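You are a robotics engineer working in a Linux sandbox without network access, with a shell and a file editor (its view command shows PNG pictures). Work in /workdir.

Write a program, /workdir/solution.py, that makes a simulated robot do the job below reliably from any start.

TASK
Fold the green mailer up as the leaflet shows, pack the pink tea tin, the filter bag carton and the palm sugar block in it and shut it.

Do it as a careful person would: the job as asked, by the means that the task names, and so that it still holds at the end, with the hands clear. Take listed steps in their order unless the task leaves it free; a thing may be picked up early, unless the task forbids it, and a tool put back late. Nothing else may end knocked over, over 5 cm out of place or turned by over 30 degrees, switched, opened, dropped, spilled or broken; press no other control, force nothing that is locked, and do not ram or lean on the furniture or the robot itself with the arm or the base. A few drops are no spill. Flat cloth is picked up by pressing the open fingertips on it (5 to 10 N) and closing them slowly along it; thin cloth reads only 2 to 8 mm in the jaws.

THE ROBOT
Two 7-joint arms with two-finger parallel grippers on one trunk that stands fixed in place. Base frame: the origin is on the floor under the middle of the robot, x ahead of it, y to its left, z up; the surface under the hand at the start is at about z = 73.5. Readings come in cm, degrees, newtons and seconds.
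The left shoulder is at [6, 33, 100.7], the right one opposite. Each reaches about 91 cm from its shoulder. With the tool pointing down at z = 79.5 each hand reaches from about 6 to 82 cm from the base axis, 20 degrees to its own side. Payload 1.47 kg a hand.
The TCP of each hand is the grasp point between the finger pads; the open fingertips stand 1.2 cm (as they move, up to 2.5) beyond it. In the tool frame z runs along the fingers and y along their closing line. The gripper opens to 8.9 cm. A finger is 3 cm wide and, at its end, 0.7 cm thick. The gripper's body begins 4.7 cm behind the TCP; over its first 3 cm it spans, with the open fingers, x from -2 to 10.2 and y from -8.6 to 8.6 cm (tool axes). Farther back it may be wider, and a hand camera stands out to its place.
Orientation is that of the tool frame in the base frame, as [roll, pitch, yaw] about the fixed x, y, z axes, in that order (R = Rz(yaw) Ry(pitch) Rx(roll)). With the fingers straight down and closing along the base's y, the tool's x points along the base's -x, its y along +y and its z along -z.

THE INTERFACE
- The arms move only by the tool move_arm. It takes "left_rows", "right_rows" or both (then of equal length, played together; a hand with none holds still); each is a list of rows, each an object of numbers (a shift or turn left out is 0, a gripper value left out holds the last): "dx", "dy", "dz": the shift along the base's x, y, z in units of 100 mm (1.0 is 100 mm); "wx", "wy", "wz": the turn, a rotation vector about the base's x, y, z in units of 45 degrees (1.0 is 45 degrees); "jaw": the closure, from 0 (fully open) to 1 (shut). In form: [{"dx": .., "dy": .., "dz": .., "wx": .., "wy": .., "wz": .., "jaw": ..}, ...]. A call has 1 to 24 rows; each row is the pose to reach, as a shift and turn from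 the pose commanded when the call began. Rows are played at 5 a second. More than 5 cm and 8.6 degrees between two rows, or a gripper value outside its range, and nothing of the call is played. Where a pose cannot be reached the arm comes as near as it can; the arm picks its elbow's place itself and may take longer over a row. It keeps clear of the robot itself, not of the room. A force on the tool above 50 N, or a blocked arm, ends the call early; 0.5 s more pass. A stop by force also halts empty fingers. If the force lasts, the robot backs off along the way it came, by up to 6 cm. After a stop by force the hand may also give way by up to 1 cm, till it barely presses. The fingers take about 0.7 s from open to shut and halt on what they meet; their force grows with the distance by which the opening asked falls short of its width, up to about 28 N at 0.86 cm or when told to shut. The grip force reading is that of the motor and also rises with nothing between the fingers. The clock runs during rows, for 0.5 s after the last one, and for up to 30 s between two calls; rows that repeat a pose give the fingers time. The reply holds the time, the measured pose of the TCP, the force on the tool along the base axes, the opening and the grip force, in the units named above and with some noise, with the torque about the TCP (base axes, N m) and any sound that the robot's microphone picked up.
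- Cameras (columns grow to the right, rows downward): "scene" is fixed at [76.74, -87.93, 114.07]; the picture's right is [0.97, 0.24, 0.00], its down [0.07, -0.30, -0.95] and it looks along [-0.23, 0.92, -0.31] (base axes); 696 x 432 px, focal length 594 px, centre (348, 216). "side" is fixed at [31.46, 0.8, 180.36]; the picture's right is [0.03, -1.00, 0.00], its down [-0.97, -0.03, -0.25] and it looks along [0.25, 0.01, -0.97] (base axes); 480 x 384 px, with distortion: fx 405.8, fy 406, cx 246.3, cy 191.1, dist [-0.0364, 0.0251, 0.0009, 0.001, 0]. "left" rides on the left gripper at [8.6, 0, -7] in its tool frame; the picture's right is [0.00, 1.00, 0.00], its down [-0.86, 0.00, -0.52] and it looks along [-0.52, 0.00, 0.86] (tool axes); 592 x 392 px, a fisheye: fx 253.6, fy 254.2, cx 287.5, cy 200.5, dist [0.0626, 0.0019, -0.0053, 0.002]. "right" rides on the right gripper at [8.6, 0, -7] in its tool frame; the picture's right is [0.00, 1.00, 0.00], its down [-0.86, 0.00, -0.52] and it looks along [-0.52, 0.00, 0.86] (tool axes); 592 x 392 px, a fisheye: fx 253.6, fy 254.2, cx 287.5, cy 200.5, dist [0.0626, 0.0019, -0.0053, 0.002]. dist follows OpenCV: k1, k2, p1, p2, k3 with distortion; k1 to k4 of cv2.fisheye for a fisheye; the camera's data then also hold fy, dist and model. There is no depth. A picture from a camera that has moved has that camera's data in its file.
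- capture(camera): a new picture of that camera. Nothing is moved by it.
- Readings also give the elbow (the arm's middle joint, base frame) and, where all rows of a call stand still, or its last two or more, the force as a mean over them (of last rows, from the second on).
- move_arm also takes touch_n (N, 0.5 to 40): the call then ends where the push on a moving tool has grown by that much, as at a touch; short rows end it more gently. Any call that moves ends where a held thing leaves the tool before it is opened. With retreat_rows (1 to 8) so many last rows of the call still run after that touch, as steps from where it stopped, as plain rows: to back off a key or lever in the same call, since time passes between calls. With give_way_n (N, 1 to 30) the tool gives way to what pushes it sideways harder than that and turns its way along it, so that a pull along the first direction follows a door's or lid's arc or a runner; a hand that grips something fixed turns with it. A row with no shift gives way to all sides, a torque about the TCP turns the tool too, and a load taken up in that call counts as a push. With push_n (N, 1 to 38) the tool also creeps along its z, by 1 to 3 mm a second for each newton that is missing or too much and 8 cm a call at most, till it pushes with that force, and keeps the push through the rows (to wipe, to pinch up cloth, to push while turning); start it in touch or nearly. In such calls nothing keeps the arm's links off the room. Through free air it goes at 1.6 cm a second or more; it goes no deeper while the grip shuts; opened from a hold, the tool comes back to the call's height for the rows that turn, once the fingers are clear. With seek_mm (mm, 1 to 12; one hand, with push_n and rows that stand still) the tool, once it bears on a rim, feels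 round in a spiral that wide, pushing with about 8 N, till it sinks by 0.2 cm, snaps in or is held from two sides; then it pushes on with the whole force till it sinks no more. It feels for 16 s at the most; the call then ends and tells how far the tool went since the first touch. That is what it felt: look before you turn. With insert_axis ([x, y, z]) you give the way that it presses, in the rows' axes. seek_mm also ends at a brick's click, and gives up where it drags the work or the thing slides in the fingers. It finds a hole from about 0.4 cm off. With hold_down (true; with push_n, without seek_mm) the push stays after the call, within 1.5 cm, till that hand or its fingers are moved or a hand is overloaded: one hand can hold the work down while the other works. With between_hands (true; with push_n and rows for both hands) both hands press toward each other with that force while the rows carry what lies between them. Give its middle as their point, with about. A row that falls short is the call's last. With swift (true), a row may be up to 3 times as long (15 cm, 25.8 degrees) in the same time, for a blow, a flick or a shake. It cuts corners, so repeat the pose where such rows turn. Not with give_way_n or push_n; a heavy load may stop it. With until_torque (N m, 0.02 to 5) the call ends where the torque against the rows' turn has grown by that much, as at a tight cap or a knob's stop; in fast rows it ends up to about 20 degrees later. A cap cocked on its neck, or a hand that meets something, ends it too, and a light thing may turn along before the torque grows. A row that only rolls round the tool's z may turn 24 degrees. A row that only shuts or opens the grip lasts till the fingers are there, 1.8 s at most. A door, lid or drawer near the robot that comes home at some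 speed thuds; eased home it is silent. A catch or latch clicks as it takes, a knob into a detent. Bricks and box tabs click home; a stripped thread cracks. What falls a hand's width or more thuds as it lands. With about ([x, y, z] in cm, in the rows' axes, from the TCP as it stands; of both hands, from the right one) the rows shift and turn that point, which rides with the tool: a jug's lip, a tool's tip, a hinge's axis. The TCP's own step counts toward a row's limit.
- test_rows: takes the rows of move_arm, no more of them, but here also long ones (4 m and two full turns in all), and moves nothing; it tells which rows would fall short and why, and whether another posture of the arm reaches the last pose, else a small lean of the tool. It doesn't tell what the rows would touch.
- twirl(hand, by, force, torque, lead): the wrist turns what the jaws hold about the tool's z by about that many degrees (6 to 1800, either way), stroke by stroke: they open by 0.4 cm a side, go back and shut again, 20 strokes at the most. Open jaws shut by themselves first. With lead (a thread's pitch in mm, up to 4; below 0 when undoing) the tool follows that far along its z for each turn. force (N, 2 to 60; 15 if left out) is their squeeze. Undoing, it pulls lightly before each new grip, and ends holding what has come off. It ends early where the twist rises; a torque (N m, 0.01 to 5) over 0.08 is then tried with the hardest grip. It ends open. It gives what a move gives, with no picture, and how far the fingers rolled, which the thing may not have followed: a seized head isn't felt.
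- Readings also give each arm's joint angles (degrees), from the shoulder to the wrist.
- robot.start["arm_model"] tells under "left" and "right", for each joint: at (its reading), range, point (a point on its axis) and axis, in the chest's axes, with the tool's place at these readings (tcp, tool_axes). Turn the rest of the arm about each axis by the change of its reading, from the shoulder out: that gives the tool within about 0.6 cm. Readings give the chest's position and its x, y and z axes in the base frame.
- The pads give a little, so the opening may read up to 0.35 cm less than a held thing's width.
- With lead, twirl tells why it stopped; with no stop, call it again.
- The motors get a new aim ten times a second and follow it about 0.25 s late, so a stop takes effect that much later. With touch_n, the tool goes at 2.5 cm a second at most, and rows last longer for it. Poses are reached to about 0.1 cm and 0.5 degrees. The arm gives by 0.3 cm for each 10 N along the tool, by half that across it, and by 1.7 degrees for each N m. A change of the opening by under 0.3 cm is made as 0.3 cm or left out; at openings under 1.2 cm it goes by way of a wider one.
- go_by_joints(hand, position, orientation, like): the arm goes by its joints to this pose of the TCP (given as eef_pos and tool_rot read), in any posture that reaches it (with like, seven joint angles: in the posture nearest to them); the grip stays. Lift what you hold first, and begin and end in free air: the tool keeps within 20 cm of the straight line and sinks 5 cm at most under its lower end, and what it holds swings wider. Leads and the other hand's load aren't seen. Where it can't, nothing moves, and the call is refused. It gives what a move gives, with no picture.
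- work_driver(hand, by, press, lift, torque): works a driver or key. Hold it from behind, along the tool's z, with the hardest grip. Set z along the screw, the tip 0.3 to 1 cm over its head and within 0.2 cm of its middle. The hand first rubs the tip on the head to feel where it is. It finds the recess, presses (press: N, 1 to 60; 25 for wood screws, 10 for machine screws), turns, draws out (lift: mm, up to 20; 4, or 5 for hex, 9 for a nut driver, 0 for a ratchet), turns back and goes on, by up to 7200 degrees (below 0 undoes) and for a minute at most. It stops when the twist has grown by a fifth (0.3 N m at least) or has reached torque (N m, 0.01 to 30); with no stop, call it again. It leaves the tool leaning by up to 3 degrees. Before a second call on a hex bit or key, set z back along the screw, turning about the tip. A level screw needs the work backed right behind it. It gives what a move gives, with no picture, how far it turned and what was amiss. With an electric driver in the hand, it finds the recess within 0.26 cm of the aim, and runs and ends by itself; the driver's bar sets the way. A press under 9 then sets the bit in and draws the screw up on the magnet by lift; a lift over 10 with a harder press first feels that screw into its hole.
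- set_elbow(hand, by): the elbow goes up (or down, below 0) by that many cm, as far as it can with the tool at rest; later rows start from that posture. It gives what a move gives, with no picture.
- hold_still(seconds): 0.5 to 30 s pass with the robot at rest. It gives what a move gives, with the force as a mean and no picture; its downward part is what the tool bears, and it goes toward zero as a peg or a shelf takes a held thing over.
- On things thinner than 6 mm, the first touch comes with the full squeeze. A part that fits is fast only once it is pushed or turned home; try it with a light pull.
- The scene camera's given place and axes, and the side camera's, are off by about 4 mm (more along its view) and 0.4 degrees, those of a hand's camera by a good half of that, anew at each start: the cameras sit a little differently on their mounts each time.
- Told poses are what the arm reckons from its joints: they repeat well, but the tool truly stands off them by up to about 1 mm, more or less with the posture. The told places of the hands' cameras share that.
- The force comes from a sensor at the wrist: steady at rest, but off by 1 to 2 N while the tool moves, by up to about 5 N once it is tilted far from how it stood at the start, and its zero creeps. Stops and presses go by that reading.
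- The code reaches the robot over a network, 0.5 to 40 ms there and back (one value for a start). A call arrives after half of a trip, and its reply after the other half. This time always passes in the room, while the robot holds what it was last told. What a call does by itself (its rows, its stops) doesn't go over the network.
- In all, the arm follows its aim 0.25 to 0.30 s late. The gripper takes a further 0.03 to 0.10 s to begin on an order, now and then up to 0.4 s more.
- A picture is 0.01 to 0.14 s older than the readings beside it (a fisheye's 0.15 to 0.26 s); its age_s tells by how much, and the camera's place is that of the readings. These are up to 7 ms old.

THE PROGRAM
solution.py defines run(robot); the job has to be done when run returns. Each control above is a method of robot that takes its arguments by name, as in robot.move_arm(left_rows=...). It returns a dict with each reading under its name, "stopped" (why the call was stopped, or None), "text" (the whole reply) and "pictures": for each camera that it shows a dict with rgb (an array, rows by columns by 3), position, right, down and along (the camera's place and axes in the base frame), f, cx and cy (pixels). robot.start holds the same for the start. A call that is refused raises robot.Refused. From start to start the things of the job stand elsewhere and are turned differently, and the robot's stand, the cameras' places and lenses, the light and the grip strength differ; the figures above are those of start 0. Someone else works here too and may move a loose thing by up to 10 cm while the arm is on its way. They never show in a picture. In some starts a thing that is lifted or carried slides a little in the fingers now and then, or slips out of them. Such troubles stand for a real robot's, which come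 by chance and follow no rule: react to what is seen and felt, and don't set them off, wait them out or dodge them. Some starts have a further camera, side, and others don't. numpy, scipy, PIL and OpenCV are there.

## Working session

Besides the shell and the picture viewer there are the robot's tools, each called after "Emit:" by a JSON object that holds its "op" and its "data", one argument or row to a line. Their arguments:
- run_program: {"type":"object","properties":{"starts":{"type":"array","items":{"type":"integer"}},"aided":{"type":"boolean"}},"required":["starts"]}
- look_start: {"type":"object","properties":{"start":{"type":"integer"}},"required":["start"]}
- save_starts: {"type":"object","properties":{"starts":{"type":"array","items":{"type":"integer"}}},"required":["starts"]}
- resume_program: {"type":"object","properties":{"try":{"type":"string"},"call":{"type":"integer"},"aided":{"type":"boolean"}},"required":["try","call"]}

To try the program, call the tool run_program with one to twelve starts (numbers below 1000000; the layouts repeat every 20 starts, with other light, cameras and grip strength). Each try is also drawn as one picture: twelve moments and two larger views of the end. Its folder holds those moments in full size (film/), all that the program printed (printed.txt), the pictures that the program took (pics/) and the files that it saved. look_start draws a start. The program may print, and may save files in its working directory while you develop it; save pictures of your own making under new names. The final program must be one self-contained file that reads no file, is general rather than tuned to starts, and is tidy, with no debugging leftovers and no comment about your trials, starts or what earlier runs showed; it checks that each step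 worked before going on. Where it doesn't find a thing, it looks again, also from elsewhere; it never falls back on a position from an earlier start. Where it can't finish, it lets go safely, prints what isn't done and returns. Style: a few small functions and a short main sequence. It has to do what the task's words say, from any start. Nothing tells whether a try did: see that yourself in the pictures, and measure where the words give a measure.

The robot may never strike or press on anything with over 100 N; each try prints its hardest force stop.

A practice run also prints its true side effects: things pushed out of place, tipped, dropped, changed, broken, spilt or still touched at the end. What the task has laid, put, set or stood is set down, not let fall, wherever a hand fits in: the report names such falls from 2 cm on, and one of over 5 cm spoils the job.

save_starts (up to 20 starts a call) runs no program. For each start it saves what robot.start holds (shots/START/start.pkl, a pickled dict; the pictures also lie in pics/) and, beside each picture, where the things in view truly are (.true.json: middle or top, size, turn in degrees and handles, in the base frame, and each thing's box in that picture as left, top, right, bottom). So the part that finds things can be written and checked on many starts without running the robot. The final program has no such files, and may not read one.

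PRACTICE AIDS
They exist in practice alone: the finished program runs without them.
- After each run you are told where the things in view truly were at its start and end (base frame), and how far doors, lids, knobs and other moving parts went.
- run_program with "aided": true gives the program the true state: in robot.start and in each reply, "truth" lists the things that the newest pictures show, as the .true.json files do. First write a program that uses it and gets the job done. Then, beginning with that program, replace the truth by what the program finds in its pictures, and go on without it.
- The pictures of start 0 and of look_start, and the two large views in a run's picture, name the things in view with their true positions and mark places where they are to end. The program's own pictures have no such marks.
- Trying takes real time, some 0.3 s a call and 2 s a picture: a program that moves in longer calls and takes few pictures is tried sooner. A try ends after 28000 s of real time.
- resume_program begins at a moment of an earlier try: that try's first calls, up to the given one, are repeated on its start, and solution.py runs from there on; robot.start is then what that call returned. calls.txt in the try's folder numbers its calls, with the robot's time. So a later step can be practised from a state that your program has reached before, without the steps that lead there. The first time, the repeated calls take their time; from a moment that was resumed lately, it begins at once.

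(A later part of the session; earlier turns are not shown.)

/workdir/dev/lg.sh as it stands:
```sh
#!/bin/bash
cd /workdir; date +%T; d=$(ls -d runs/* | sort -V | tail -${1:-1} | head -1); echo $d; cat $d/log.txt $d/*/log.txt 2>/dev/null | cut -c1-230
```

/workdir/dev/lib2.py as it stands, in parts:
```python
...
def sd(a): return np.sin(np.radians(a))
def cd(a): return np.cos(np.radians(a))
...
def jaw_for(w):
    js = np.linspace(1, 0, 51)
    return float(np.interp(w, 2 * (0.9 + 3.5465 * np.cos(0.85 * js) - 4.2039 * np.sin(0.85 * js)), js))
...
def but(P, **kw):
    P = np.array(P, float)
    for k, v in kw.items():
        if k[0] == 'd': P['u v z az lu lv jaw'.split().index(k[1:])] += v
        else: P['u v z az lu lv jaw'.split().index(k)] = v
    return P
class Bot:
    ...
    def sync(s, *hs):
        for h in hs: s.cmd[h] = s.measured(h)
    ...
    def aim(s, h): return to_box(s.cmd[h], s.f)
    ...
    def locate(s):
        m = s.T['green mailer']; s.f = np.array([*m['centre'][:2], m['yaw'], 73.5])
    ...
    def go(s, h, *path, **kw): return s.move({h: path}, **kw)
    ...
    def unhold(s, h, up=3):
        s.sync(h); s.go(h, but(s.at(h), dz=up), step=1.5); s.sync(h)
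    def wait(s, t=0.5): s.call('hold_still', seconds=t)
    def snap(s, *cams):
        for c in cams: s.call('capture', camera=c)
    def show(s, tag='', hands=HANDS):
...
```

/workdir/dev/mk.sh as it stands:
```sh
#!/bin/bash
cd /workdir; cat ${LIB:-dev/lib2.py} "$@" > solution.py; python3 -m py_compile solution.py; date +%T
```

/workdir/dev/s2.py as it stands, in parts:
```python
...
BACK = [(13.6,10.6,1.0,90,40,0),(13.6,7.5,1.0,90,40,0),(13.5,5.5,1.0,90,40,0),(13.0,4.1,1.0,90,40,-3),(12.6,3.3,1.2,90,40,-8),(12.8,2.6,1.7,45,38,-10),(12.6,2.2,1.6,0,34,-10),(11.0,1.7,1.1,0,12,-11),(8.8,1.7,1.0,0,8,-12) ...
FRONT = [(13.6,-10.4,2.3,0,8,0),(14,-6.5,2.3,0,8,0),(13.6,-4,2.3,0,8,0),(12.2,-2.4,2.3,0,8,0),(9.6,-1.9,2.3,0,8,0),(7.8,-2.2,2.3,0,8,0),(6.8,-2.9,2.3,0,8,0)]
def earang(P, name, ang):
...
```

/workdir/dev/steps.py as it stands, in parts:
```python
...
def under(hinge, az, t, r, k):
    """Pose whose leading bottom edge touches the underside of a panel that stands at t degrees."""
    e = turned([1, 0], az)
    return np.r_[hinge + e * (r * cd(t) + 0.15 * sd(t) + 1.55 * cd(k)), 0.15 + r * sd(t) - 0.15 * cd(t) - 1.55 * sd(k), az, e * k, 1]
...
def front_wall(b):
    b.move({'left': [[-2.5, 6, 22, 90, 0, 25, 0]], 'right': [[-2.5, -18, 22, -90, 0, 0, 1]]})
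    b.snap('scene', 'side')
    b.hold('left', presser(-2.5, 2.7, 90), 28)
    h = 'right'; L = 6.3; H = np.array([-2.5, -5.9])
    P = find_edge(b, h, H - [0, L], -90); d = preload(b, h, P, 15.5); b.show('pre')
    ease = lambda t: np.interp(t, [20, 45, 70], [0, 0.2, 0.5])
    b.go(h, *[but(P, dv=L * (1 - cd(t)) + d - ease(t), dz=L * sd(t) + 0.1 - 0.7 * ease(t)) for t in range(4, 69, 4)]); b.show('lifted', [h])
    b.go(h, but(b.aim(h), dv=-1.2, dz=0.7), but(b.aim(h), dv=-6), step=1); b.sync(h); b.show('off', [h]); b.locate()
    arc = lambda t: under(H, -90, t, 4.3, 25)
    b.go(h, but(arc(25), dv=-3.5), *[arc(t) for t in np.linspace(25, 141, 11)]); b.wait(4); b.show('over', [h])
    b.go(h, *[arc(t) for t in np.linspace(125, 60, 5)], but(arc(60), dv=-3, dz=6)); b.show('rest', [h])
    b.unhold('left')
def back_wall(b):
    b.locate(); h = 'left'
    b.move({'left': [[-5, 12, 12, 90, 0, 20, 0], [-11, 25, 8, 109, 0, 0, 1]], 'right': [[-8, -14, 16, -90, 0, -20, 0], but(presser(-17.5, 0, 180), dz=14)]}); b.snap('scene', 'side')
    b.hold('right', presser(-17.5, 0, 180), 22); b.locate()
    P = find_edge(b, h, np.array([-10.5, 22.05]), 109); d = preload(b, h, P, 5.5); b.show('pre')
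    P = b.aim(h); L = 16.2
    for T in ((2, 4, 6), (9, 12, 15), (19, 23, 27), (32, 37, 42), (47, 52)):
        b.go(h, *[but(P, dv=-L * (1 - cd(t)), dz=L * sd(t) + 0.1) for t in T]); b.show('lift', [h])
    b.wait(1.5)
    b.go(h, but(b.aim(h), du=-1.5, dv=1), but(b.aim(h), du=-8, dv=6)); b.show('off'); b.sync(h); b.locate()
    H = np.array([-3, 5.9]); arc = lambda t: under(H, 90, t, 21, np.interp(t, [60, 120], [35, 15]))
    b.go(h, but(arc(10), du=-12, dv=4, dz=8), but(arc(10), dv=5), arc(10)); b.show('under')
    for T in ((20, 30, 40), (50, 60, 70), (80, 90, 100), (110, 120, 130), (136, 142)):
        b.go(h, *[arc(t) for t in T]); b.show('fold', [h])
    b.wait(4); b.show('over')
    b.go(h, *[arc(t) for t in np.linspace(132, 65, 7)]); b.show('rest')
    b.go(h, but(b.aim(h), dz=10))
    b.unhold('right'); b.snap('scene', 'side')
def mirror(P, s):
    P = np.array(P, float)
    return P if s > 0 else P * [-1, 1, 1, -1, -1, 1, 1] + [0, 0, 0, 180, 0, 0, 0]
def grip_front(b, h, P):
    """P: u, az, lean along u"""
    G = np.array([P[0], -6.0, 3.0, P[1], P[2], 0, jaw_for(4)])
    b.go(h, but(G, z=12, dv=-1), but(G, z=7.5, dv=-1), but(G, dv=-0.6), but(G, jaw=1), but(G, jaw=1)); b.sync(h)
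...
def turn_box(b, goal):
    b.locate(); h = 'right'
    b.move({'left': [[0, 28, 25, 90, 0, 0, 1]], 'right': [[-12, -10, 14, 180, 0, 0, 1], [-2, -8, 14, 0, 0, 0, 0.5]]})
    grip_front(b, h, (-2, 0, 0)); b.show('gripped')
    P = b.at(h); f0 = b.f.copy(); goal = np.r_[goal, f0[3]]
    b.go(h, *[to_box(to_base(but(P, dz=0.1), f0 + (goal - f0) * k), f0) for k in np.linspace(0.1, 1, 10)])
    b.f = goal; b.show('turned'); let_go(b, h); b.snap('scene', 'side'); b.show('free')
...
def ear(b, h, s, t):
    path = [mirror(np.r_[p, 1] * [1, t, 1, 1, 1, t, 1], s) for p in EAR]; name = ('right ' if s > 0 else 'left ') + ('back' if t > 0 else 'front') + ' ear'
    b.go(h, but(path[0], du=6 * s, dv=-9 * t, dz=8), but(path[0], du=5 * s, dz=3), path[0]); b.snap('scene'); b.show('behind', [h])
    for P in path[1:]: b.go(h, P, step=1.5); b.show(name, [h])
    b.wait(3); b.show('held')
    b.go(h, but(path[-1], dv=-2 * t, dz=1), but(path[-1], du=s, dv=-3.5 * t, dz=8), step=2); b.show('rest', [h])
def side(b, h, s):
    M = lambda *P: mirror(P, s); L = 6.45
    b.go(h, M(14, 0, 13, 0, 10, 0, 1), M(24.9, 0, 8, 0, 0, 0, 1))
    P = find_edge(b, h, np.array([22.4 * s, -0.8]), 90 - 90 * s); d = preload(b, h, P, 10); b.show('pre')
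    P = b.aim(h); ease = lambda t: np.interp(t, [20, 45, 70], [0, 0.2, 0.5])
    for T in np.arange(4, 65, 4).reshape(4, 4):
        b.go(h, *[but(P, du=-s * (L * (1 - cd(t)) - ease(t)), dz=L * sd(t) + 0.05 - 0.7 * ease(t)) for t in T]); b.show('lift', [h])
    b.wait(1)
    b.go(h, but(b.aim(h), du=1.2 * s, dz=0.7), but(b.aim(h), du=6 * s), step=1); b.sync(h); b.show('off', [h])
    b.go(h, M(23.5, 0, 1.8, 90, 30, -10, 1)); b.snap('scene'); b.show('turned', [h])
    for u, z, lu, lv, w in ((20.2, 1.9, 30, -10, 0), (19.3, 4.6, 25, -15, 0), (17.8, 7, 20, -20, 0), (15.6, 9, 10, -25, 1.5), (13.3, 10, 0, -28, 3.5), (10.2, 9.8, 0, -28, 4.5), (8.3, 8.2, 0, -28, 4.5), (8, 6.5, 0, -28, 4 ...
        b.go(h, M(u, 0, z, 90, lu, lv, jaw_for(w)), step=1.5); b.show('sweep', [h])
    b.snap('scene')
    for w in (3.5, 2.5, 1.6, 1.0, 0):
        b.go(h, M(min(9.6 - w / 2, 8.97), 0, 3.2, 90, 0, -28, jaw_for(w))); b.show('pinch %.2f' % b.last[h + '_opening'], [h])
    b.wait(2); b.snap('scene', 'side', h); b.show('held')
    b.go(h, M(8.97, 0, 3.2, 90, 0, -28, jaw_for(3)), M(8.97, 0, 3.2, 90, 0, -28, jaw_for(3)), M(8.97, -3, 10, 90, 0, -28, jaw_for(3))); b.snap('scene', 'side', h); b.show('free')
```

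```bash
cd /workdir && python3 - <<'EOF'
s=open('dev/steps.py').read()
s=s.replace("""    arc = lambda t: under(H, -90, t, 4.3, 25)
    b.go(h, but(arc(25), dv=-3.5), *[arc(t) for t in np.linspace(25, 141, 11)]); b.wait(4); b.show('over', [h])
    b.go(h, *[arc(t) for t in np.linspace(125, 60, 5)], but(arc(60), dv=-3, dz=6)); b.show('rest', [h])""",
"""    arc = lambda t: under(H, -90, t, np.interp(t, [90, 130], [4.3, 5.2]), 25)
    b.go(h, but(arc(25), dv=-3.5), *[arc(t) for t in (*np.linspace(25, 140, 11), 146, 151)]); b.wait(4); b.show('over', [h])
    b.go(h, *[arc(t) for t in (135, 120, 105, 97, 90, 83, 70)], but(arc(70), dv=-3, dz=6)); b.show('rest', [h])""")
a=s.index("    for T in ((2, 4, 6), (9, 12, 15)"); e=s.index("def mirror")
s=s[:a]+"""    b.go(h, *[but(P, dv=-L * (1 - cd(t)), dz=L * sd(t) + 0.1) for t in (2, 4, 6, 9, 12, 15, 19, 23, 27, 32, 37, 42, 47, 52)]); b.show('lift', [h])
    b.wait(1.5)
    b.go(h, but(b.aim(h), du=-1.5, dv=1), but(b.aim(h), du=-8, dv=6)); b.show('off'); b.sync(h); b.locate()
    H = np.array([-3, 5.9]); arc = lambda t: under(H, 90, t, np.interp(t, [90, 105, 118, 130], [21, 15, 9, 5.2]), np.interp(t, [60, 100], [35, 25]))
    b.go(h, but(arc(10), du=-12, dv=4, dz=8), but(arc(10), dv=5), arc(10)); b.show('under')
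    for T in ((20, 30, 40, 50, 60, 70, 80, 90), (97, 105, 112, 118, 124, 130), (138, 144, 148, 152)):
        b.go(h, *[arc(t) for t in T]); b.show('fold', [h])
    b.wait(4); b.show('over')
    b.go(h, *[under(H, 90, t, 5.2, 30) for t in (140, 128, 116, 108, 101, 95, 90, 85, 80)]); b.show('rest')
    b.go(h, but(b.aim(h), dv=6, dz=6))
    b.unhold('right'); b.snap('scene', 'side'); b.show('done')
"""+s[e:]
a=s.index("EAR = ["); e=s.index("def side(b")
s=s[:a]+"""BACK = [(19,2,9,90,40,0),(17,10.6,3,90,40,0),(13.6,10.6,1.0,90,40,0),(13.6,7.5,1.0,90,40,0),(13.5,5.5,1.0,90,40,0),(13.1,4.1,1.0,90,40,-3),(12.8,3.3,1.2,90,40,-8),(12.8,2.6,1.7,45,38,-10),(12.6,2.2,1.6,0,34,-13),(11.0,1.7,1.1,0,12,-14),(8.8,1.7,1.0,0,8,-15),(7.2,2.3,1.0,0,6,-20),(6.5,3.0,1.0,0,6,-25)]
BACK_OUT = [(7.2,2.3,1.0,0,6,-20),(8.8,1.5,1.1,0,8,-14),(10,1.3,1.1,0,8,-13),(11.5,1,1.3,0,8,-12),(12,-1,8,0,8,0)]
FRONT = [(13.6,-10.6,8,0,8,0),(13.6,-10.6,2.3,0,8,0),(14,-6.5,2.3,0,8,0),(13.6,-4,2.3,0,8,0),(12.2,-2.4,2.3,0,8,0),(9.6,-1.9,2.3,0,8,0),(7.8,-2.2,2.3,0,8,0),(6.9,-2.8,2.3,0,8,0)]
FRONT_OUT = [(7.8,-2.2,2.3,0,8,0),(9.6,-1.9,2.3,0,8,0),(11.5,-1.9,2.3,0,8,0),(13,-2,8,0,8,0)]
def ear(b, h, s, path, out):
    M = lambda ps: [mirror(np.r_[p, 1], s) for p in ps]
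    for P in M(path): b.go(h, P, step=2.5); b.show('ear', [h])
    b.wait(3); b.show('held')
    b.go(h, *M(out), step=2); b.show('rest', [h])
"""+s[e:]
a=s.index("    for T in np.arange(4, 65, 4)"); e=s.index("    b.snap('scene')\n    for w in")
s=s[:a]+"""    b.go(h, *[but(P, du=-s * (L * (1 - cd(t)) - ease(t)), dz=L * sd(t) + 0.05 - 0.7 * ease(t)) for t in range(4, 69, 4)]); b.show('lift', [h])
    b.wait(2)
    b.go(h, but(b.aim(h), du=1.2 * s, dz=0.7), but(b.aim(h), du=6 * s), step=1); b.sync(h); b.show('off', [h])
    b.go(h, M(23.5, 0, 1.5, 90, 30, -10, 1)); b.snap('scene'); b.show('turned', [h])
    for u, z, lu, lv, w in ((21.8, 1.6, 30, -10, 0), (20.6, 2.8, 30, -10, 0), (19.3, 4.8, 25, -15, 0), (17.8, 7, 20, -20, 0), (15.6, 9, 10, -25, 1.5), (13.3, 10, 0, -28, 3.5), (10.2, 9.8, 0, -28, 5), (8.3, 8.4, 0, -28, 5), (8, 7, 0, -28, 5), (7.8, 6, 0, -28, 5), (7.4, 4.8, 0, -28, 4.8), (7.4, 3.2, 0, -28, 4.5)):
        if not b.go(h, M(u, 0, z, 90, lu, lv, jaw_for(w)), step=1.5, **({'touch_n': 25} if z < 8 and u < 9 else {})): b.show('stop'); return
        b.show('sweep', [h])
"""+s[e:]
open('dev/steps.py','w').write(s)
EOF
cat > dev/e13.py <<'EOF'
def run(robot):
    b = Bot(robot); b.locate()
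    front_wall(b); back_wall(b)
    turn_box(b, (48, 21, -90)); b.locate()
    grip_front(b, 'right', (4, 0, 25)); b.go('right', *[b.aim('right')] * 2, push_n=12, hold_down=True, insert_axis=[0, 0, -1]); b.show('held'); b.locate()
    ear(b, 'left', -1, BACK, BACK_OUT); ear(b, 'left', -1, FRONT, FRONT_OUT); b.snap('scene', 'side')
    side(b, 'left', -1)
EOF
dev/mk.sh dev/steps.py dev/e13.py
```

```text
15:43:08
```

Emit:
{"op": "run_program", "data": {
  "starts": [16],
  "aided": true
}}

```text
start 16: the program ran to its end; ended at 172 s after 101 calls; force stops 0; side effects: mailer front is still touched; mailer left side is still touched; mailer left inner is still touched; picture: runs/029_start16/film.png
truly, at the start (base frame, cm): green mailer middle [50.2, 12.3, 73.6], turned 1.0 degrees; pink tea tin middle [57.5, -29.0, 75.4], turned 13.0 degrees; green mailer inside top [50.2, 12.7, 73.8], turned 1.0 degrees; filter bag carton middle [56.1, -20.1, 75.3], turned 4.0 degrees; palm sugar block middle [54.7, -11.2, 75.3], turned 12.0 degrees; order board middle [56.1, -20.1, 73.9], turned 9.0 degrees; green mailer left outer wall middle [37.7, 12.0, 73.6], turned to -0.0 degrees (shut 90.0, open 0.0); green mailer left wall top middle [34.2, 11.9, 73.6], turned to -0.0 degrees (shut 90.0, open 0.0); green mailer left inner wall middle [30.8, 11.9, 73.6], turned to -0.0 degrees (shut 90.0, open 0.0); green mailer left back ear middle [38.4, 21.0, 73.6], turned to 0.0 degrees (shut 90.0, open 0.0); green mailer left front ear middle [38.8, 3.1, 73.6], turned to -0.0 degrees (shut 90.0, open 0.0); green mailer front wall middle [50.4, 3.3, 73.6], turned to 0.0 degrees (shut 90.0, open 0.0); green mailer back wall middle [50.0, 21.4, 73.6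], turned to -0.0 degrees (shut 90.0, open 0.0); green mailer right front ear middle [62.0, 3.7, 73.6], turned to -0.0 degrees (shut 90.0, open 0.0); green mailer left lid wing middle [39.3, 30.1, 73.6], turned to 0.0 degrees (shut 90.0, open 0.0); green mailer lid middle [49.8, 30.3, 73.6], turned to -0.0 degrees (shut 90.0, open 0.0)
truly, at the end (base frame, cm): green mailer middle [48.2, 21.1, 73.6], turned -90.0 degrees; pink tea tin middle [57.5, -29.0, 75.4], turned 13.0 degrees; green mailer inside top [48.6, 21.1, 73.8], turned -90.0 degrees; filter bag carton middle [56.1, -20.1, 75.3], turned 4.0 degrees; palm sugar block middle [54.7, -11.2, 75.3], turned 12.0 degrees; green mailer left wall top middle [48.2, 30.3, 80.3], turned to 15.7 degrees (shut 90.0, open 0.0); green mailer left inner wall middle [48.2, 27.6, 78.9], turned to 106.3 degrees (shut 90.0, open 0.0); green mailer left outer wall middle [48.2, 30.4, 76.8], turned to 90.4 degrees (shut 90.0, open 0.0); green mailer left front ear middle [44.9, 30.1, 76.7], turned to 90.0 degrees (shut 90.0, open 0.0); green mailer front wall middle [42.2, 21.1, 76.8], turned to 89.4 degrees (shut 90.0, open 0.0); green mailer right front ear middle [41.7, 9.6, 76.7], turned to -10.7 degrees (shut 90.0, open 0.0); green mailer left back ear middle [53.0, 30.0, 77.5], turned to 91.2 degrees (shut 90.0, open 0.0); green mailer right outer wall middle [48.1, 8.6, 73.7], turned to 0.4 degrees (shut 90.0, open 0.0); green mailer back wall middle [55.4, 21.1, 76.5], turned to 64.1 degrees (shut 90.0, open 0.0); green mailer left lid wing middle [59.4, 31.6, 84.6], turned to 0.5 degrees (shut 90.0, open 0.0); green mailer right wall top middle [48.1, 5.1, 73.7], turned to 0.4 degrees (shut 90.0, open 0.0)
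truly, parts that move: green mailer left outer wall turns from 90 (shut) to 0 (open) degrees: -0 at the start, -5.5 to 90.4 on the way, 90.4 at the end; green mailer left wall top turns from 90 (shut) to 0 (open) degrees: -0 at the start, -12.5 to 19 on the way, 15.7 at the end; green mailer left inner wall turns from 90 (shut) to 0 (open) degrees: -0 at the start, -17.7 to 108.4 on the way, 106.3 at the end; green mailer left back ear turns from 90 (shut) to 0 (open) degrees: 0 at the start, -21.5 to 129.7 on the way, 91.2 at the end; green mailer left front ear turns from 90 (shut) to 0 (open) degrees: -0 at the start, -26.9 to 155.4 on the way, 90 at the end; green mailer front wall turns from 90 (shut) to 0 (open) degrees: 0 at the start, 0 to 146.2 on the way, 89.4 at the end; green mailer back wall turns from 90 (shut) to 0 (open) degrees: -0 at the start, -0.4 to 145.7 on the way, 64.1 at the end; green mailer right front ear turns from 90 (shut) to 0 (open) degrees: -0 at the start, -26.9 to -0 on the way, -10.7 at the end
```

```bash
cd /workdir && dev/lg.sh
```

```text
15:45:57
runs/029_start16
#12 20s pre: L[-2.26,2.81,0.85] F[-4.9,3.0,26.2] R[-2.10,-13.45,0.10] F[0.6,-15.3,3.1] | box 0.2,0.3,0.0 y1 | 
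#13 23s lifted: R[-2.18,-9.09,6.10] F[1.1,-5.7,6.6] | box 0.2,0.3,0.0 y1 | FW=72.3
#14 25s off: R[-2.45,-14.89,5.76] F[0.1,-0.1,-0.2] | box 0.2,0.3,0.0 y1 | FW=33.2
#16 34s over: R[-2.36,-3.01,2.50] F[-2.3,-7.8,5.8] | box 0.1,-0.0,0.0 y0 | FW=146.2 LFE=-26.9 RFE=-26.9
#17 37s rest: R[-2.42,-11.83,9.50] F[0.2,-0.2,-0.4] | box 0.1,-0.0,0.0 y0 | FW=83.6 LFE=-10.8 RFE=-10.8
#29 56s pre: L[-10.88,23.56,0.11] F[-0.9,6.9,-0.1] R[-17.42,0.14,0.42] F[-3.0,-5.5,20.4] | box -0.1,-0.2,0.9 y0 t2 | FW=83.6 LFE=-10.8 LIW=-10.7 LOW=-5.4 LWT=-10.2
#30 60s lift: L[-10.85,17.03,13.09] F[-0.3,2.5,0.9] | box -0.1,-0.2,0.7 y-1 t2 | BW=44.2 FW=83.6 LFE=-10.8 LIW=-11.7 LLW=7.5 LOW=-4.0 LWT=-10.7 lid=12.8
#32 64s off: L[-18.79,23.06,13.04] F[-0.2,-0.2,0.2] R[-17.48,0.15,0.37] F[-4.3,-5.2,21.1] | box -0.1,-0.2,0.6 y-1 t3 | BW=12.3 FW=83.5 LFE=-10.8 LIW=-11.3 LOW=-4.9 LWT=-10.7 lid=-1.3 ROW=1.6
#33 67s under: L[-2.98,27.81,2.74] F[1.4,-1.2,-0.2] R[-17.39,0.07,0.36] F[-4.1,-5.5,21.3] | box -0.1,0.0,0.7 y0 t3 | BW=15.4 FW=83.5 LFE=-10.8 LIW=-11.2 LOW=-5.0 LWT=-10.7
#34 69s fold: L[-3.01,7.39,20.40] F[1.0,-0.2,-0.2] | box -0.1,0.0,1.1 y0 t1 | BW=83.0 FW=83.5 LFE=-10.8 LIW=-10.6 LOW=-4.4 LWT=-9.9 lid=10.2 TF=2.6
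#35 71s fold: L[-2.97,4.07,3.64] F[1.5,0.3,2.8] | box -0.0,-0.1,0.3 y0 t1 | BW=130.7 FW=83.5 LBE=-2.3 LFE=-10.8 LIW=-14.4 LOW=1.8 LWT=-12.5 RBE=-1.1
#36 72s fold: L[-2.88,3.06,2.65] F[-3.4,6.2,13.4] | box -0.0,-0.4,0.0 y-1 | BW=142.1 FW=83.4 LBE=-10.5 LFE=-10.8 LIW=-17.6 LOW=6.1 LWT=-12.5 RBE=-9.2
#37 77s over: L[-2.89,2.86,2.43] F[-1.5,2.4,9.0] R[-17.42,0.08,0.30] F[-4.1,-5.7,22.6] | box -0.0,-0.4,0.0 y-1 | BW=145.7 FW=83.4 LBE=-21.5 LFE=-10.8 LIW=-17.7 LOW=6.1 LWT=-12.5 RBE=-21.5
#38 79s rest: L[-2.97,8.24,4.45] F[0.8,-1.2,-0.1] R[-17.44,0.08,0.30] F[-4.5,-5.5,22.1] | box -0.0,-0.4,0.5 y-1 t2 | BW=81.5 LBE=-7.1 LFE=-10.8 LIW=-15.1 LOW=-2.6 LWT=-9.1 lid=1.0 RBE=-7.1
#42 81s done: L[-2.93,14.32,10.42] F[0.7,-1.4,-0.1] R[-17.16,-0.15,2.23] F[0.1,-0.1,0.0] | box 0.2,-0.4,0.1 y-1 | BW=81.3 FW=83.4 LBE=-7.1 LFE=-10.8 LIW=-5.9 LOW=1.1 lid=1.0
#45 92s gripped: L[-0.07,27.96,24.96] F[-0.2,0.1,0.0] R[-2.00,-5.99,3.05] F[-0.2,-0.2,0.0] | box 0.0,-0.1,0.1 y0 | BW=79.5 FW=89.9 LBE=-7.1 LFE=-10.8 LOW=1.0 RBE=-7.1 RFE=-10.8
#46 97s turned: L[-18.96,2.33,24.96] F[0.1,-0.2,-0.2] R[-2.00,-5.93,3.14] F[0.0,0.2,0.1] | box -0.0,-0.1,0.1 y0 | BW=76.8 FW=89.6 LBE=-7.1 LFE=-10.8 LOW=1.9 RBE=-7.1 RFE=-10.8
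#49 99s free: L[-18.94,2.33,24.96] F[-0.1,-0.3,-0.2] R[-2.01,-6.09,10.02] F[0.1,-0.2,0.0] | box -0.0,-0.1,0.1 y0 | BW=76.7 FW=83.7 LBE=-7.1 LFE=-10.8 LOW=1.8 RFE=-10.8
#51 102s held: L[-18.95,2.41,24.97] F[-0.0,-0.2,0.1] R[3.77,-5.83,2.87] F[2.6,-1.6,11.1] | box -0.3,0.0,0.1 y0 | BW=75.5 FW=90.1 LFE=-10.8 RBE=-7.1 RFE=-10.8
#52 106s ear: L[-18.92,2.02,8.98] F[1.8,1.3,-0.2] | box 0.0,0.0,0.1 y0 | BW=75.4 FW=90.1 LBE=-7.1 LFE=-10.8 LIW=-4.6 LOW=1.8 RFE=-10.8
#53 107s ear: L[-16.98,10.58,2.99] F[1.6,1.3,-0.6] | box 0.0,0.0,0.1 y0 | BW=75.4 FW=90.1 LBE=-7.1 LIW=-4.6 LOW=1.8 RBE=-7.1 RFE=-10.8
#54 108s ear: L[-13.56,10.52,0.99] F[1.6,1.1,-0.1] | box 0.0,0.0,0.1 y0 | BW=75.4 FW=90.0 LBE=-7.1 LIW=-4.6 LOW=1.8 RBE=-7.1 RFE=-10.8
#55 109s ear: L[-13.59,7.47,0.98] F[1.2,1.6,-0.7] | box 0.0,0.0,0.1 y0 | BW=75.4 FW=90.1 LBE=7.6 LFE=-10.8 LIW=-4.6 LOW=1.8 RFE=-10.8
#56 110s ear: L[-13.53,5.45,0.91] F[0.6,2.1,-0.4] | box -0.1,0.0,0.1 y1 | BW=77.4 FW=90.1 LBE=28.4 LFE=-10.8 LIW=-4.6 LOW=1.8 RFE=-10.8
#57 110s ear: L[-13.08,4.05,0.93] F[0.7,1.8,-0.3] | box -0.1,0.0,0.1 y1 | BW=77.9 FW=90.1 LBE=45.5 LFE=-10.8 LIW=-4.6 LOW=1.8 RFE=-10.8
#58 111s ear: L[-12.84,3.23,1.14] F[0.9,2.0,-0.8] | box -0.1,0.0,0.1 y1 | BW=76.6 FW=90.1 LBE=51.8 LFE=-10.8 LIW=-4.6 LOW=1.8 RFE=-10.8
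#59 113s ear: L[-12.76,2.54,1.65] F[0.6,1.7,-0.9] | box 0.0,0.1,0.0 y0 | BW=64.5 FW=90.0 LBE=54.2 LFE=-10.8 LIW=-4.6 LOW=1.8 RFE=-10.8
#60 114s ear: L[-12.66,2.16,1.57] F[-0.7,0.5,0.1] | box 0.0,0.1,0.0 y0 | BW=63.2 FW=90.0 LBE=47.5 LFE=-10.8 LIW=-4.6 LOW=1.8 RFE=-10.8
#61 116s ear: L[-11.24,1.49,1.16] F[-4.0,-4.5,3.2] | box 0.3,0.6,0.0 y-2 | BW=75.2 FW=89.5 LBE=67.9 LFE=-10.8 LIW=-4.5 LOW=1.7 RFE=-10.8
#62 116s ear: L[-8.85,1.65,1.05] F[-2.1,-0.1,0.9] | box 0.4,0.7,0.1 y-2 | BW=72.3 FW=88.9 LBE=95.6 LFE=-23.2 LIW=-4.5 LOW=1.7 RFE=-10.8
#63 117s ear: L[-7.24,2.22,0.94] F[-1.0,0.6,-0.2] | box 0.4,0.7,0.1 y-1 | BW=67.8 FW=89.2 LBE=116.7 LFE=-19.8 LIW=-4.5 LOW=1.7 RFE=-10.8
#64 118s ear: L[-6.50,3.00,1.01] F[-1.2,0.9,0.4] | box 0.3,0.6,0.0 y-1 | BW=63.5 FW=89.1 LBE=128.0 LFE=-19.8 LIW=-4.5 LOW=1.7 RFE=-10.8
#65 121s held: L[-6.49,2.97,1.00] F[-0.5,-0.1,-0.4] R[4.21,-5.42,2.79] F[3.2,2.0,10.1] | box 0.2,0.5,0.0 y-1 | BW=63.6 FW=89.2 LBE=129.7 LFE=-19.8 LIW=-4.5 LOW=1.7 RFE=-10.8
#66 124s rest: L[-11.97,-1.02,8.00] F[0.5,0.7,0.4] | box 0.2,0.5,0.1 y0 | BW=63.8 FW=89.2 LBE=72.6 LFE=-19.8 LIW=-4.5 LOW=1.7 RFE=-10.8
#67 125s ear: L[-13.57,-10.59,8.01] F[0.4,0.3,0.1] | box 0.2,0.4,0.1 y0 | BW=63.8 FW=89.2 LFE=-19.8 LIW=-4.5 LOW=1.7 RBE=-7.1 RFE=-10.7
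#68 126s ear: L[-13.57,-10.67,2.28] F[0.4,-0.2,0.2] | box 0.2,0.4,0.1 y0 | BW=63.8 FW=89.2 LFE=-19.8 LIW=-4.5 LOW=1.7 RBE=-7.1 RFE=-10.7
#69 127s ear: L[-13.96,-6.53,2.23] F[0.1,-0.4,0.3] | box 0.2,0.4,0.1 y0 | BW=63.8 FW=89.3 LBE=72.5 LFE=5.5 LIW=-4.5 LOW=1.7 RBE=-7.1 RFE=-10.7
#70 129s ear: L[-13.64,-3.96,2.32] F[-0.2,-0.6,-0.4] | box 0.2,0.4,0.1 y0 | BW=63.8 FW=89.3 LBE=72.5 LFE=35.6 LIW=-4.5 LOW=1.7 RBE=-7.1 RFE=-10.7
#71 130s ear: L[-12.14,-2.41,2.28] F[-0.5,0.1,0.7] | box 0.2,0.4,0.1 y0 | BW=63.8 FW=89.3 LBE=72.5 LFE=65.2 LIW=-4.5 LOW=1.7 RBE=-7.1 RFE=-10.7
#72 131s ear: L[-9.55,-1.92,2.27] F[-0.8,0.4,-0.3] | box 0.2,0.4,0.1 y0 | BW=63.8 FW=89.3 LBE=72.5 LFE=107.1 LIW=-4.5 LOW=1.7 RFE=-10.7
#73 132s ear: L[-7.75,-2.17,2.32] F[-0.5,0.8,-0.3] | box 0.1,0.4,0.1 y0 | BW=63.8 FW=89.3 LBE=72.5 LFE=135.5 LIW=-4.5 LOW=1.7 RBE=-7.1 RFE=-10.7
#74 133s ear: L[-6.88,-2.89,2.18] F[-0.6,1.0,0.0] | box 0.1,0.4,0.1 y0 | BW=63.8 FW=89.2 LBE=72.5 LFE=155.4 LIW=-4.5 LOW=1.7 RBE=-7.1 RFE=-10.7
#75 136s held: L[-6.88,-2.87,2.20] F[-0.2,0.9,-0.1] R[4.12,-5.54,2.75] F[3.2,0.5,11.5] | box 0.1,0.3,0.1 y0 | BW=63.8 FW=89.2 LBE=72.5 LFE=154.2 LIW=-4.5 LOW=1.7 RBE=-7.1 RFE=-10.7
#76 138s rest: L[-12.97,-1.99,7.94] F[0.4,0.1,0.0] | box 0.1,0.3,0.1 y0 | BW=63.8 FW=89.3 LBE=72.5 LFE=87.6 LIW=-4.5 LOW=1.7 RFE=-10.7
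#84 146s pre: L[-23.64,-0.75,0.22] F[-9.6,1.8,0.2] R[4.24,-5.64,2.68] F[4.7,-0.7,13.7] | box 0.3,0.3,0.1 y0 | BW=63.8 FW=89.6 LBE=72.5 LFE=87.6 LIW=-5.0 LOW=2.3 RBE=-7.1 RFE=-10.7
#85 150s lift: L[-19.63,-0.75,6.05] F[-3.5,-0.1,3.8] | box 0.3,0.3,0.0 y0 | BW=63.8 FW=89.7 LBE=72.5 LFE=87.6 LIW=51.0 LWT=18.2 RBE=-7.1 RFE=-10.7
#87 155s off: L[-25.49,-0.82,5.89] F[-0.3,0.0,0.0] | box 0.3,0.3,0.0 y0 | BW=63.9 FW=89.6 LFE=87.6 LIW=24.5 LWT=4.6 RBE=-7.1 RFE=-10.7
#89 158s turned: L[-23.44,0.07,1.49] F[1.2,1.3,-0.3] | box 0.2,0.2,0.0 y0 | BW=63.9 FW=89.5 LBE=72.5 LFE=87.6 LIW=24.5 LWT=4.6 RBE=-7.1 RFE=-10.7
#90 159s sweep: L[-21.76,0.03,1.57] F[0.4,1.3,-0.2] | box 0.2,0.2,0.1 y0 | BW=63.9 FW=89.5 LBE=72.5 LFE=87.6 LIW=25.8 LWT=6.5 RBE=-7.1 RFE=-10.7
#91 160s sweep: L[-20.60,-0.03,2.78] F[0.3,0.9,0.0] | box 0.2,0.2,0.1 y0 | BW=63.9 FW=89.5 LBE=72.5 LFE=87.6 LIW=32.7 LOW=4.3 LWT=9.3 RBE=-7.1 RFE=-10.7
#92 160s sweep: L[-19.26,-0.01,4.78] F[-0.1,1.1,-0.3] | box 0.2,0.2,0.1 y0 | BW=63.9 FW=89.5 LBE=72.5 LFE=87.6 LIW=40.3 LOW=10.4 LWT=12.6 RBE=-7.1 RFE=-10.7
#93 162s sweep: L[-17.81,0.03,6.94] F[-0.5,1.7,-0.9] | box 0.2,0.2,0.1 y0 | BW=63.9 FW=89.5 LBE=72.5 LFE=87.6 LIW=43.3 LOW=20.5 LWT=14.3 RFE=-10.7
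#94 163s sweep: L[-15.59,0.02,8.97] F[-1.1,0.5,-0.7] | box 0.2,0.2,0.1 y0 | BW=63.9 FW=89.5 LBE=72.5 LFE=87.6 LIW=50.0 LOW=34.8 LWT=17.0 RFE=-10.7
#95 164s sweep: L[-13.30,0.01,9.99] F[-1.3,0.9,0.1] | box 0.2,0.2,0.1 y0 | BW=63.9 FW=89.5 LBE=72.5 LFE=87.6 LIW=55.3 LOW=51.0 LWT=18.3 RFE=-10.7
#96 165s sweep: L[-10.17,-0.05,9.81] F[-0.9,1.1,0.9] | box 0.2,0.2,0.1 y0 | BW=63.9 FW=89.5 LBE=81.2 LFE=88.3 LIW=58.7 LOW=73.6 LWT=18.5 RFE=-10.7
#97 166s sweep: L[-8.27,-0.01,8.41] F[-0.5,1.6,0.8] | box 0.2,0.2,0.1 y0 | BW=63.9 FW=89.5 LBE=86.9 LFE=89.2 LIW=70.5 LOW=84.8 LWT=19.0 RFE=-10.7
#98 167s sweep: L[-7.96,0.03,6.93] F[-0.4,0.6,1.0] | box 0.2,0.2,0.0 y0 | BW=63.9 FW=89.5 LBE=88.4 LFE=89.4 LIW=89.5 LOW=87.6 LWT=18.6 RFE=-10.7
#99 169s sweep: L[-7.78,-0.04,5.99] F[-0.3,0.9,1.5] | box 0.2,0.2,0.0 y0 | BW=63.9 FW=89.5 LBE=89.1 LFE=89.5 LIW=102.3 LOW=89.0 LWT=16.6 RFE=-10.7
#100 171s sweep: L[-7.19,0.52,5.39] F[2.5,3.9,11.3] | box 0.2,0.3,0.0 y0 | BW=64.0 FW=89.5 LBE=89.7 LFE=89.6 LIW=108.4 LOW=89.8 LWT=14.0 RFE=-10.7
#101 172s stop: L[-7.14,0.55,5.31] F[-1.7,-4.6,9.6] R[4.12,-5.65,2.59] F[1.4,-0.1,12.3] | box 0.2,0.3,0.0 y0 | BW=64.1 FW=89.4 LBE=91.2 LFE=90.0 LIW=106.3 LOW=90.4 LWT=15.7 RFE=-10.7
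```

```bash
cd /workdir && cat > dev/e14.py <<'EOF'
def run(robot):
    b = Bot(robot); b.snap('scene'); b.locate(); h = 'left'
    arc = lambda t: mirror([12, 5.9 + 14 * cd(t) + 1.7 / sd(t), 14 * sd(t), 90, 45, 0, 1], -1)
    b.go(h, mirror([19, 0, 12, 90, 45, 0, 1], -1), but(arc(50), du=-7), arc(50)); b.snap('scene'); b.show('behind', [h])
    for T in (80, 90, 94):
        b.go(h, *[arc(t) for t in np.linspace(55, T, 8)]); b.wait(1); b.show('pushed', [h])
        b.go(h, *[arc(t) for t in np.linspace(T, 55, 12)]); b.wait(1); b.show('released', [h])
    b.wait(20); b.show('later', [h])
EOF
dev/mk.sh dev/steps.py dev/e14.py
```

```text
15:48:30
```

Emit:
{"op": "resume_program", "data": {
  "try": "029_start16",
  "call": 76,
  "aided": true
}}

```text
start 16: the program ran to its end; ended at 188 s after 16 calls; force stops 0; side effects: mailer front is still touched; picture: runs/030_start16/film.png
truly, at the start (base frame, cm): green mailer middle [50.2, 12.3, 73.6], turned 1.0 degrees; pink tea tin middle [57.5, -29.0, 75.4], turned 13.0 degrees; green mailer inside top [50.2, 12.7, 73.8], turned 1.0 degrees; filter bag carton middle [56.1, -20.1, 75.3], turned 4.0 degrees; palm sugar block middle [54.7, -11.2, 75.3], turned 12.0 degrees; order board middle [56.1, -20.1, 73.9], turned 9.0 degrees; green mailer left outer wall middle [37.7, 12.0, 73.6], turned to -0.0 degrees (shut 90.0, open 0.0); green mailer left wall top middle [34.2, 11.9, 73.6], turned to -0.0 degrees (shut 90.0, open 0.0); green mailer left inner wall middle [30.8, 11.9, 73.6], turned to -0.0 degrees (shut 90.0, open 0.0); green mailer left back ear middle [38.4, 21.0, 73.6], turned to 0.0 degrees (shut 90.0, open 0.0); green mailer left front ear middle [38.8, 3.1, 73.6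], turned to -0.0 degrees (shut 90.0, open 0.0); green mailer front wall middle [50.4, 3.3, 73.6], turned to 0.0 degrees (shut 90.0, open 0.0); green mailer back wall middle [50.0, 21.4, 73.6], turned to -0.0 degrees (shut 90.0, open 0.0); green mailer right front ear middle [62.0, 3.7, 73.6], turned to -0.0 degrees (shut 90.0, open 0.0); green mailer left lid wing middle [39.3, 30.1, 73.6], turned to 0.0 degrees (shut 90.0, open 0.0); green mailer lid middle [49.8, 30.3, 73.6], turned to -0.0 degrees (shut 90.0, open 0.0)
truly, at the end (base frame, cm): green mailer middle [48.1, 21.3, 73.7], turned -90.0 degrees; pink tea tin middle [57.5, -29.0, 75.4], turned 13.0 degrees; green mailer inside top [48.5, 21.3, 73.8], turned -90.0 degrees; filter bag carton middle [56.1, -20.1, 75.3], turned 4.0 degrees; palm sugar block middle [54.7, -11.2, 75.3], turned 12.0 degrees; green mailer front wall middle [42.2, 21.3, 76.8], turned to 89.4 degrees (shut 90.0, open 0.0); green mailer right front ear middle [41.7, 9.7, 76.7], turned to -10.7 degrees (shut 90.0, open 0.0); green mailer left lid wing middle [55.6, 31.9, 85.6], turned to 1.5 degrees (shut 90.0, open 0.0); green mailer right outer wall middle [48.2, 8.8, 73.7], turned to 0.4 degrees (shut 90.0, open 0.0); green mailer right wall top middle [48.2, 5.3, 73.7], turned to 0.4 degrees (shut 90.0, open 0.0); green mailer back wall middle [54.5, 21.3, 76.8], turned to 81.1 degrees (shut 90.0, open 0.0); green mailer right back ear middle [54.9, 9.7, 76.6], turned to -7.1 degrees (shut 90.0, open 0.0); green mailer left front ear middle [44.7, 30.4, 76.7], turned to 87.6 degrees (shut 90.0, open 0.0); green mailer left back ear middle [51.9, 31.1, 77.0], turned to 72.5 degrees (shut 90.0, open 0.0); green mailer lid middle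 [55.7, 21.3, 85.6], turned to 1.3 degrees (shut 90.0, open 0.0); green mailer right inner wall middle [48.2, 1.9, 73.8], turned to 0.3 degrees (shut 90.0, open 0.0)
truly, parts that move: green mailer left outer wall turns from 90 (shut) to 0 (open) degrees: -0 at the start, -5.5 to 6.1 on the way, 1.7 at the end; green mailer left wall top turns from 90 (shut) to 0 (open) degrees: -0 at the start, -12.5 to 0.9 on the way, 0.9 at the end; green mailer left inner wall turns from 90 (shut) to 0 (open) degrees: -0 at the start, -17.7 to -0 on the way, -4.5 at the end; green mailer left back ear turns from 90 (shut) to 0 (open) degrees: 0 at the start, -21.5 to 129.7 on the way, 72.5 at the end; green mailer left front ear turns from 90 (shut) to 0 (open) degrees: -0 at the start, -26.9 to 155.4 on the way, 87.6 at the end; green mailer front wall turns from 90 (shut) to 0 (open) degrees: 0 at the start, 0 to 146.2 on the way, 89.4 at the end; green mailer back wall turns from 90 (shut) to 0 (open) degrees: -0 at the start, -0.4 to 145.7 on the way, 81.1 at the end; green mailer right front ear turns from 90 (shut) to 0 (open) degrees: -0 at the start, -26.9 to -0 on the way, -10.7 at the end
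```

```bash
cd /workdir && dev/lg.sh
```

```text
15:51:34
runs/030_start16
#3 143s behind: L[-12.11,17.11,10.79] F[1.8,1.3,-0.3] | box 0.0,0.0,0.1 y0 | BW=63.8 FW=89.3 LBE=72.5 LFE=87.6 RBE=-7.1 RFE=-10.7
#5 147s pushed: L[-12.04,10.03,13.84] F[1.7,1.3,-0.3] | box 0.0,0.0,0.1 y0 | BW=80.4 FW=89.3 LBE=72.5 LFE=87.6 RBE=-7.1 RFE=-10.7
#7 151s released: L[-12.10,15.95,11.47] F[1.7,1.3,-0.3] | box 0.0,0.0,0.1 y0 | BW=80.4 FW=89.4 LBE=72.5 LFE=87.6 RBE=-7.1 RFE=-10.7
#9 155s pushed: L[-12.06,7.59,14.01] F[1.6,1.7,-0.2] | box 0.0,0.0,0.1 y0 | BW=89.2 FW=89.4 LBE=72.5 LFE=87.6 LLW=1.1 RBE=-7.1 RFE=-10.7
#11 159s released: L[-12.06,15.98,11.46] F[1.8,1.5,-0.3] | box 0.0,0.0,0.1 y0 | BW=81.3 FW=89.4 LBE=72.5 LFE=87.6 LLW=1.1 RBE=-7.1 RFE=-10.7
#13 163s pushed: L[-12.04,6.61,13.99] F[1.6,1.6,-0.1] | box -0.1,-0.1,0.1 y0 | BW=92.0 FW=89.4 LBE=72.5 LFE=87.6 LLW=2.3 lid=1.6 RBE=-7.1 RFE=-10.7
#15 168s released: L[-12.07,15.97,11.49] F[1.7,1.4,-0.3] | box -0.1,-0.1,0.1 y0 | BW=81.5 FW=89.5 LBE=72.5 LFE=87.6 LLW=1.5 lid=1.4 RBE=-7.1 RFE=-10.7
#16 188s later: L[-12.07,15.97,11.49] F[1.9,1.4,-0.3] | box -0.1,-0.1,0.1 y0 | BW=81.1 FW=89.4 LBE=72.5 LFE=87.6 LLW=1.5 lid=1.3 RBE=-7.1 RFE=-10.7
```

```bash
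cd /workdir
python3 - <<'EOF'
s=open('dev/steps.py').read()
s=s.replace("""b.show('off', [h]); b.locate()
    arc = lambda t: under(H, -90""","""b.show('off', [h])
def front_fold(b):
    h = 'right'; H = np.array([-2.5, -5.9]); b.locate()
    arc = lambda t: under(H, -90""").replace("146, 151)]); b.wait(4)","146, 152, 157)]); b.wait(6)")
s=s.replace("(138, 144, 148, 152)):","(138, 144, 150, 155, 160)):").replace("b.wait(4); b.show('over')\n","b.wait(6); b.show('over')\n")
a=s.index("BACK = ["); e=s.index("FRONT = [")
s=s[:a]+"""BACK = [(19,2,10,0,40,0),(18,11,5,0,40,7),(13,11,2.4,0,40,7),(12.9,6.9,2.4,0,40,7),(12.9,5.3,2.5,0,39,0),(12.4,3.7,2.6,0,37,-8),(10.5,2.5,2.9,0,36,-18),(8.0,2.8,3.0,0,26,-18),(6.4,3.8,3.0,0,20,-20),(6.1,4.3,3.0,0,18,-22)]
BACK_OUT = [(6.6,3.5,3.0,0,20,-20),(8,2.6,3.0,0,22,-18),(9.8,2.2,3.0,0,22,-18),(11.5,2,3,0,22,-16),(12.5,0,8,0,20,-8)]
def right_back_wall(b, h, s):
    arc = lambda t: mirror([12, 5.9 + 14 * cd(t) + 1.7 / sd(t), 14 * sd(t), 90, 45, 0, 1], s)
    b.go(h, mirror([19, 0, 12, 90, 45, 0, 1], s), but(arc(62), du=7 * s), *[arc(t) for t in (62, 70, 78, 84, 89, 93, 93, 91, 88, 85, 81, 77)], but(arc(77), du=7 * s), mirror([21, 0, 12, 45, 30, 0, 1], s)); b.show('righted', [h])
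"""+s[e:]
s=s.replace("(6.9,-2.8,2.3,0,8,0)]","(6.8,-2.9,2.3,0,8,0)]").replace("b.wait(3); b.show('held')\n    b.go(h, *M(out)","b.wait(4); b.show('held')\n    b.go(h, *M(out)")
s=s.replace("""b.sync(h); b.show('off', [h])
    b.go(h, M(23.5""","""b.sync(h); b.show('off', [h])
def roll(b, h, s):
    M = lambda *P: mirror(P, s)
    b.go(h, M(23.5""").replace("b.go(h, M(14, 0, 13, 0, 10, 0, 1), M(24.9","b.go(h, M(24.9")
s=s.replace("((21.8, 1.6, 30, -10, 0), (20.6, 2.8, 30, -10, 0), (19.3, 4.8, 25, -15, 0), (17.8, 7, 20, -20, 0), (15.6, 9, 10, -25, 1.5), (13.3, 10, 0, -28, 3.5), (10.2, 9.8, 0, -28, 5), (8.3","((10.2, 9.8, 0, -28, 5), (8.3")
s=s.replace("""b.snap('scene'); b.show('turned', [h])
    for u""","""b.snap('scene'); b.show('turned', [h])
    b.go(h, *[M(u, 0, z, 90, lu, lv, jaw_for(w)) for u, z, lu, lv, w in ((21.8, 1.6, 30, -10, 0), (20.6, 2.8, 30, -10, 0), (19.3, 4.8, 25, -15, 0), (17.8, 7, 20, -20, 0), (15.6, 9, 10, -25, 1.5), (13.3, 10, 0, -28, 3.5))], step=1.5)
    for u""")
s=s.replace("    for P in M(path): b.go(h, P, step=2.5); b.show('ear', [h])","    b.go(h, *M(path[:3]))\n    for P in M(path[3:]): b.go(h, P, step=2.5); b.show('ear', [h])")
s=s.replace("FRONT = [(13.6,-10.6,8,0,8,0),(13.6,-10.6,2.3,0,8,0)","FRONT = [(13.6,-10.8,8,0,8,0),(13.6,-10.8,2.3,0,8,0)")
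open('dev/steps.py','w').write(s)
EOF
cat > dev/e13.py <<'EOF'
def run(robot):
    b = Bot(robot); b.snap('side'); b.locate()
    front_fold(b); back_wall(b)
    turn_box(b, (48, 21, -90)); b.locate()
    grip_front(b, 'right', (4, 0, 25)); b.go('right', *[b.aim('right')] * 2, push_n=12, hold_down=True, insert_axis=[0, 0, -1]); b.show('held'); b.locate()
    ear(b, 'left', -1, BACK, BACK_OUT); ear(b, 'left', -1, FRONT, FRONT_OUT); b.snap('scene', 'side')
    side(b, 'left', -1); right_back_wall(b, 'left', -1); b.locate(); roll(b, 'left', -1)
EOF
dev/mk.sh dev/steps.py dev/e13.py
```

```text
15:52:42
```

Emit:
{"op": "resume_program", "data": {
  "try": "029_start16",
  "call": 14,
  "aided": true
}}

```text
start 16: the program ran to its end; ended at 182 s after 93 calls; force stops 0; side effects: mailer front is still touched; picture: runs/031_start16/film.png
truly, at the start (base frame, cm): green mailer middle [50.2, 12.3, 73.6], turned 1.0 degrees; pink tea tin middle [57.5, -29.0, 75.4], turned 13.0 degrees; green mailer inside top [50.2, 12.7, 73.8], turned 1.0 degrees; filter bag carton middle [56.1, -20.1, 75.3], turned 4.0 degrees; palm sugar block middle [54.7, -11.2, 75.3], turned 12.0 degrees; order board middle [56.1, -20.1, 73.9], turned 9.0 degrees; green mailer left outer wall middle [37.7, 12.0, 73.6], turned to -0.0 degrees (shut 90.0, open 0.0); green mailer left wall top middle [34.2, 11.9, 73.6], turned to -0.0 degrees (shut 90.0, open 0.0); green mailer left inner wall middle [30.8, 11.9, 73.6], turned to -0.0 degrees (shut 90.0, open 0.0); green mailer left back ear middle [38.4, 21.0, 73.6], turned to 0.0 degrees (shut 90.0, open 0.0); green mailer left front ear middle [38.8, 3.1, 73.6], turned to -0.0 degrees (shut 90.0, open 0.0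); green mailer front wall middle [50.4, 3.3, 73.6], turned to 0.0 degrees (shut 90.0, open 0.0); green mailer back wall middle [50.0, 21.4, 73.6], turned to -0.0 degrees (shut 90.0, open 0.0); green mailer right front ear middle [62.0, 3.7, 73.6], turned to -0.0 degrees (shut 90.0, open 0.0); green mailer left lid wing middle [39.3, 30.1, 73.6], turned to 0.0 degrees (shut 90.0, open 0.0); green mailer lid middle [49.8, 30.3, 73.6], turned to -0.0 degrees (shut 90.0, open 0.0)
truly, at the end (base frame, cm): green mailer middle [47.9, 21.2, 73.7], turned -90.0 degrees; pink tea tin middle [57.5, -29.0, 75.4], turned 13.0 degrees; green mailer inside top [48.3, 21.2, 73.8], turned -90.0 degrees; filter bag carton middle [56.1, -20.1, 75.3], turned 4.0 degrees; palm sugar block middle [54.7, -11.2, 75.3], turned 12.0 degrees; green mailer front wall middle [42.0, 21.2, 76.8], turned to 89.4 degrees (shut 90.0, open 0.0); green mailer right front ear middle [41.0, 9.8, 76.7], turned to -23.8 degrees (shut 90.0, open 0.0); green mailer left inner wall middle [47.9, 31.7, 80.4], turned to 77.2 degrees (shut 90.0, open 0.0); green mailer left front ear middle [44.6, 30.3, 76.7], turned to 88.4 degrees (shut 90.0, open 0.0); green mailer left wall top middle [47.8, 34.5, 79.0], turned to 29.9 degrees (shut 90.0, open 0.0); green mailer right outer wall middle [48.0, 8.7, 73.7], turned to 0.6 degrees (shut 90.0, open 0.0); green mailer left outer wall middle [47.9, 32.5, 76.1], turned to 51.8 degrees (shut 90.0, open 0.0); green mailer left lid wing middle [54.7, 31.8, 85.7], turned to 1.4 degrees (shut 90.0, open 0.0); green mailer left back ear middle [51.4, 30.3, 76.9], turned to 89.1 degrees (shut 90.0, open 0.0); green mailer right wall top middle [48.0, 5.2, 73.7], turned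 to 0.4 degrees (shut 90.0, open 0.0); green mailer back wall middle [54.1, 21.3, 76.8], turned to 85.0 degrees (shut 90.0, open 0.0)
truly, parts that move: green mailer left outer wall turns from 90 (shut) to 0 (open) degrees: -0 at the start, -5.4 to 90.5 on the way, 51.8 at the end; green mailer left wall top turns from 90 (shut) to 0 (open) degrees: -0 at the start, -12.4 to 58.3 on the way, 29.9 at the end; green mailer left inner wall turns from 90 (shut) to 0 (open) degrees: -0 at the start, -18 to 137.3 on the way, 77.2 at the end; green mailer left back ear turns from 90 (shut) to 0 (open) degrees: 0 at the start, -39 to 155.3 on the way, 89.1 at the end; green mailer left front ear turns from 90 (shut) to 0 (open) degrees: -0 at the start, -48.7 to 153.7 on the way, 88.4 at the end; green mailer front wall turns from 90 (shut) to 0 (open) degrees: 0 at the start, 0 to 152.1 on the way, 89.4 at the end; green mailer back wall turns from 90 (shut) to 0 (open) degrees: -0 at the start, -0.6 to 151.1 on the way, 85 at the end; green mailer right front ear turns from 90 (shut) to 0 (open) degrees: -0 at the start, -48.7 to -0 on the way, -23.8 at the end
```

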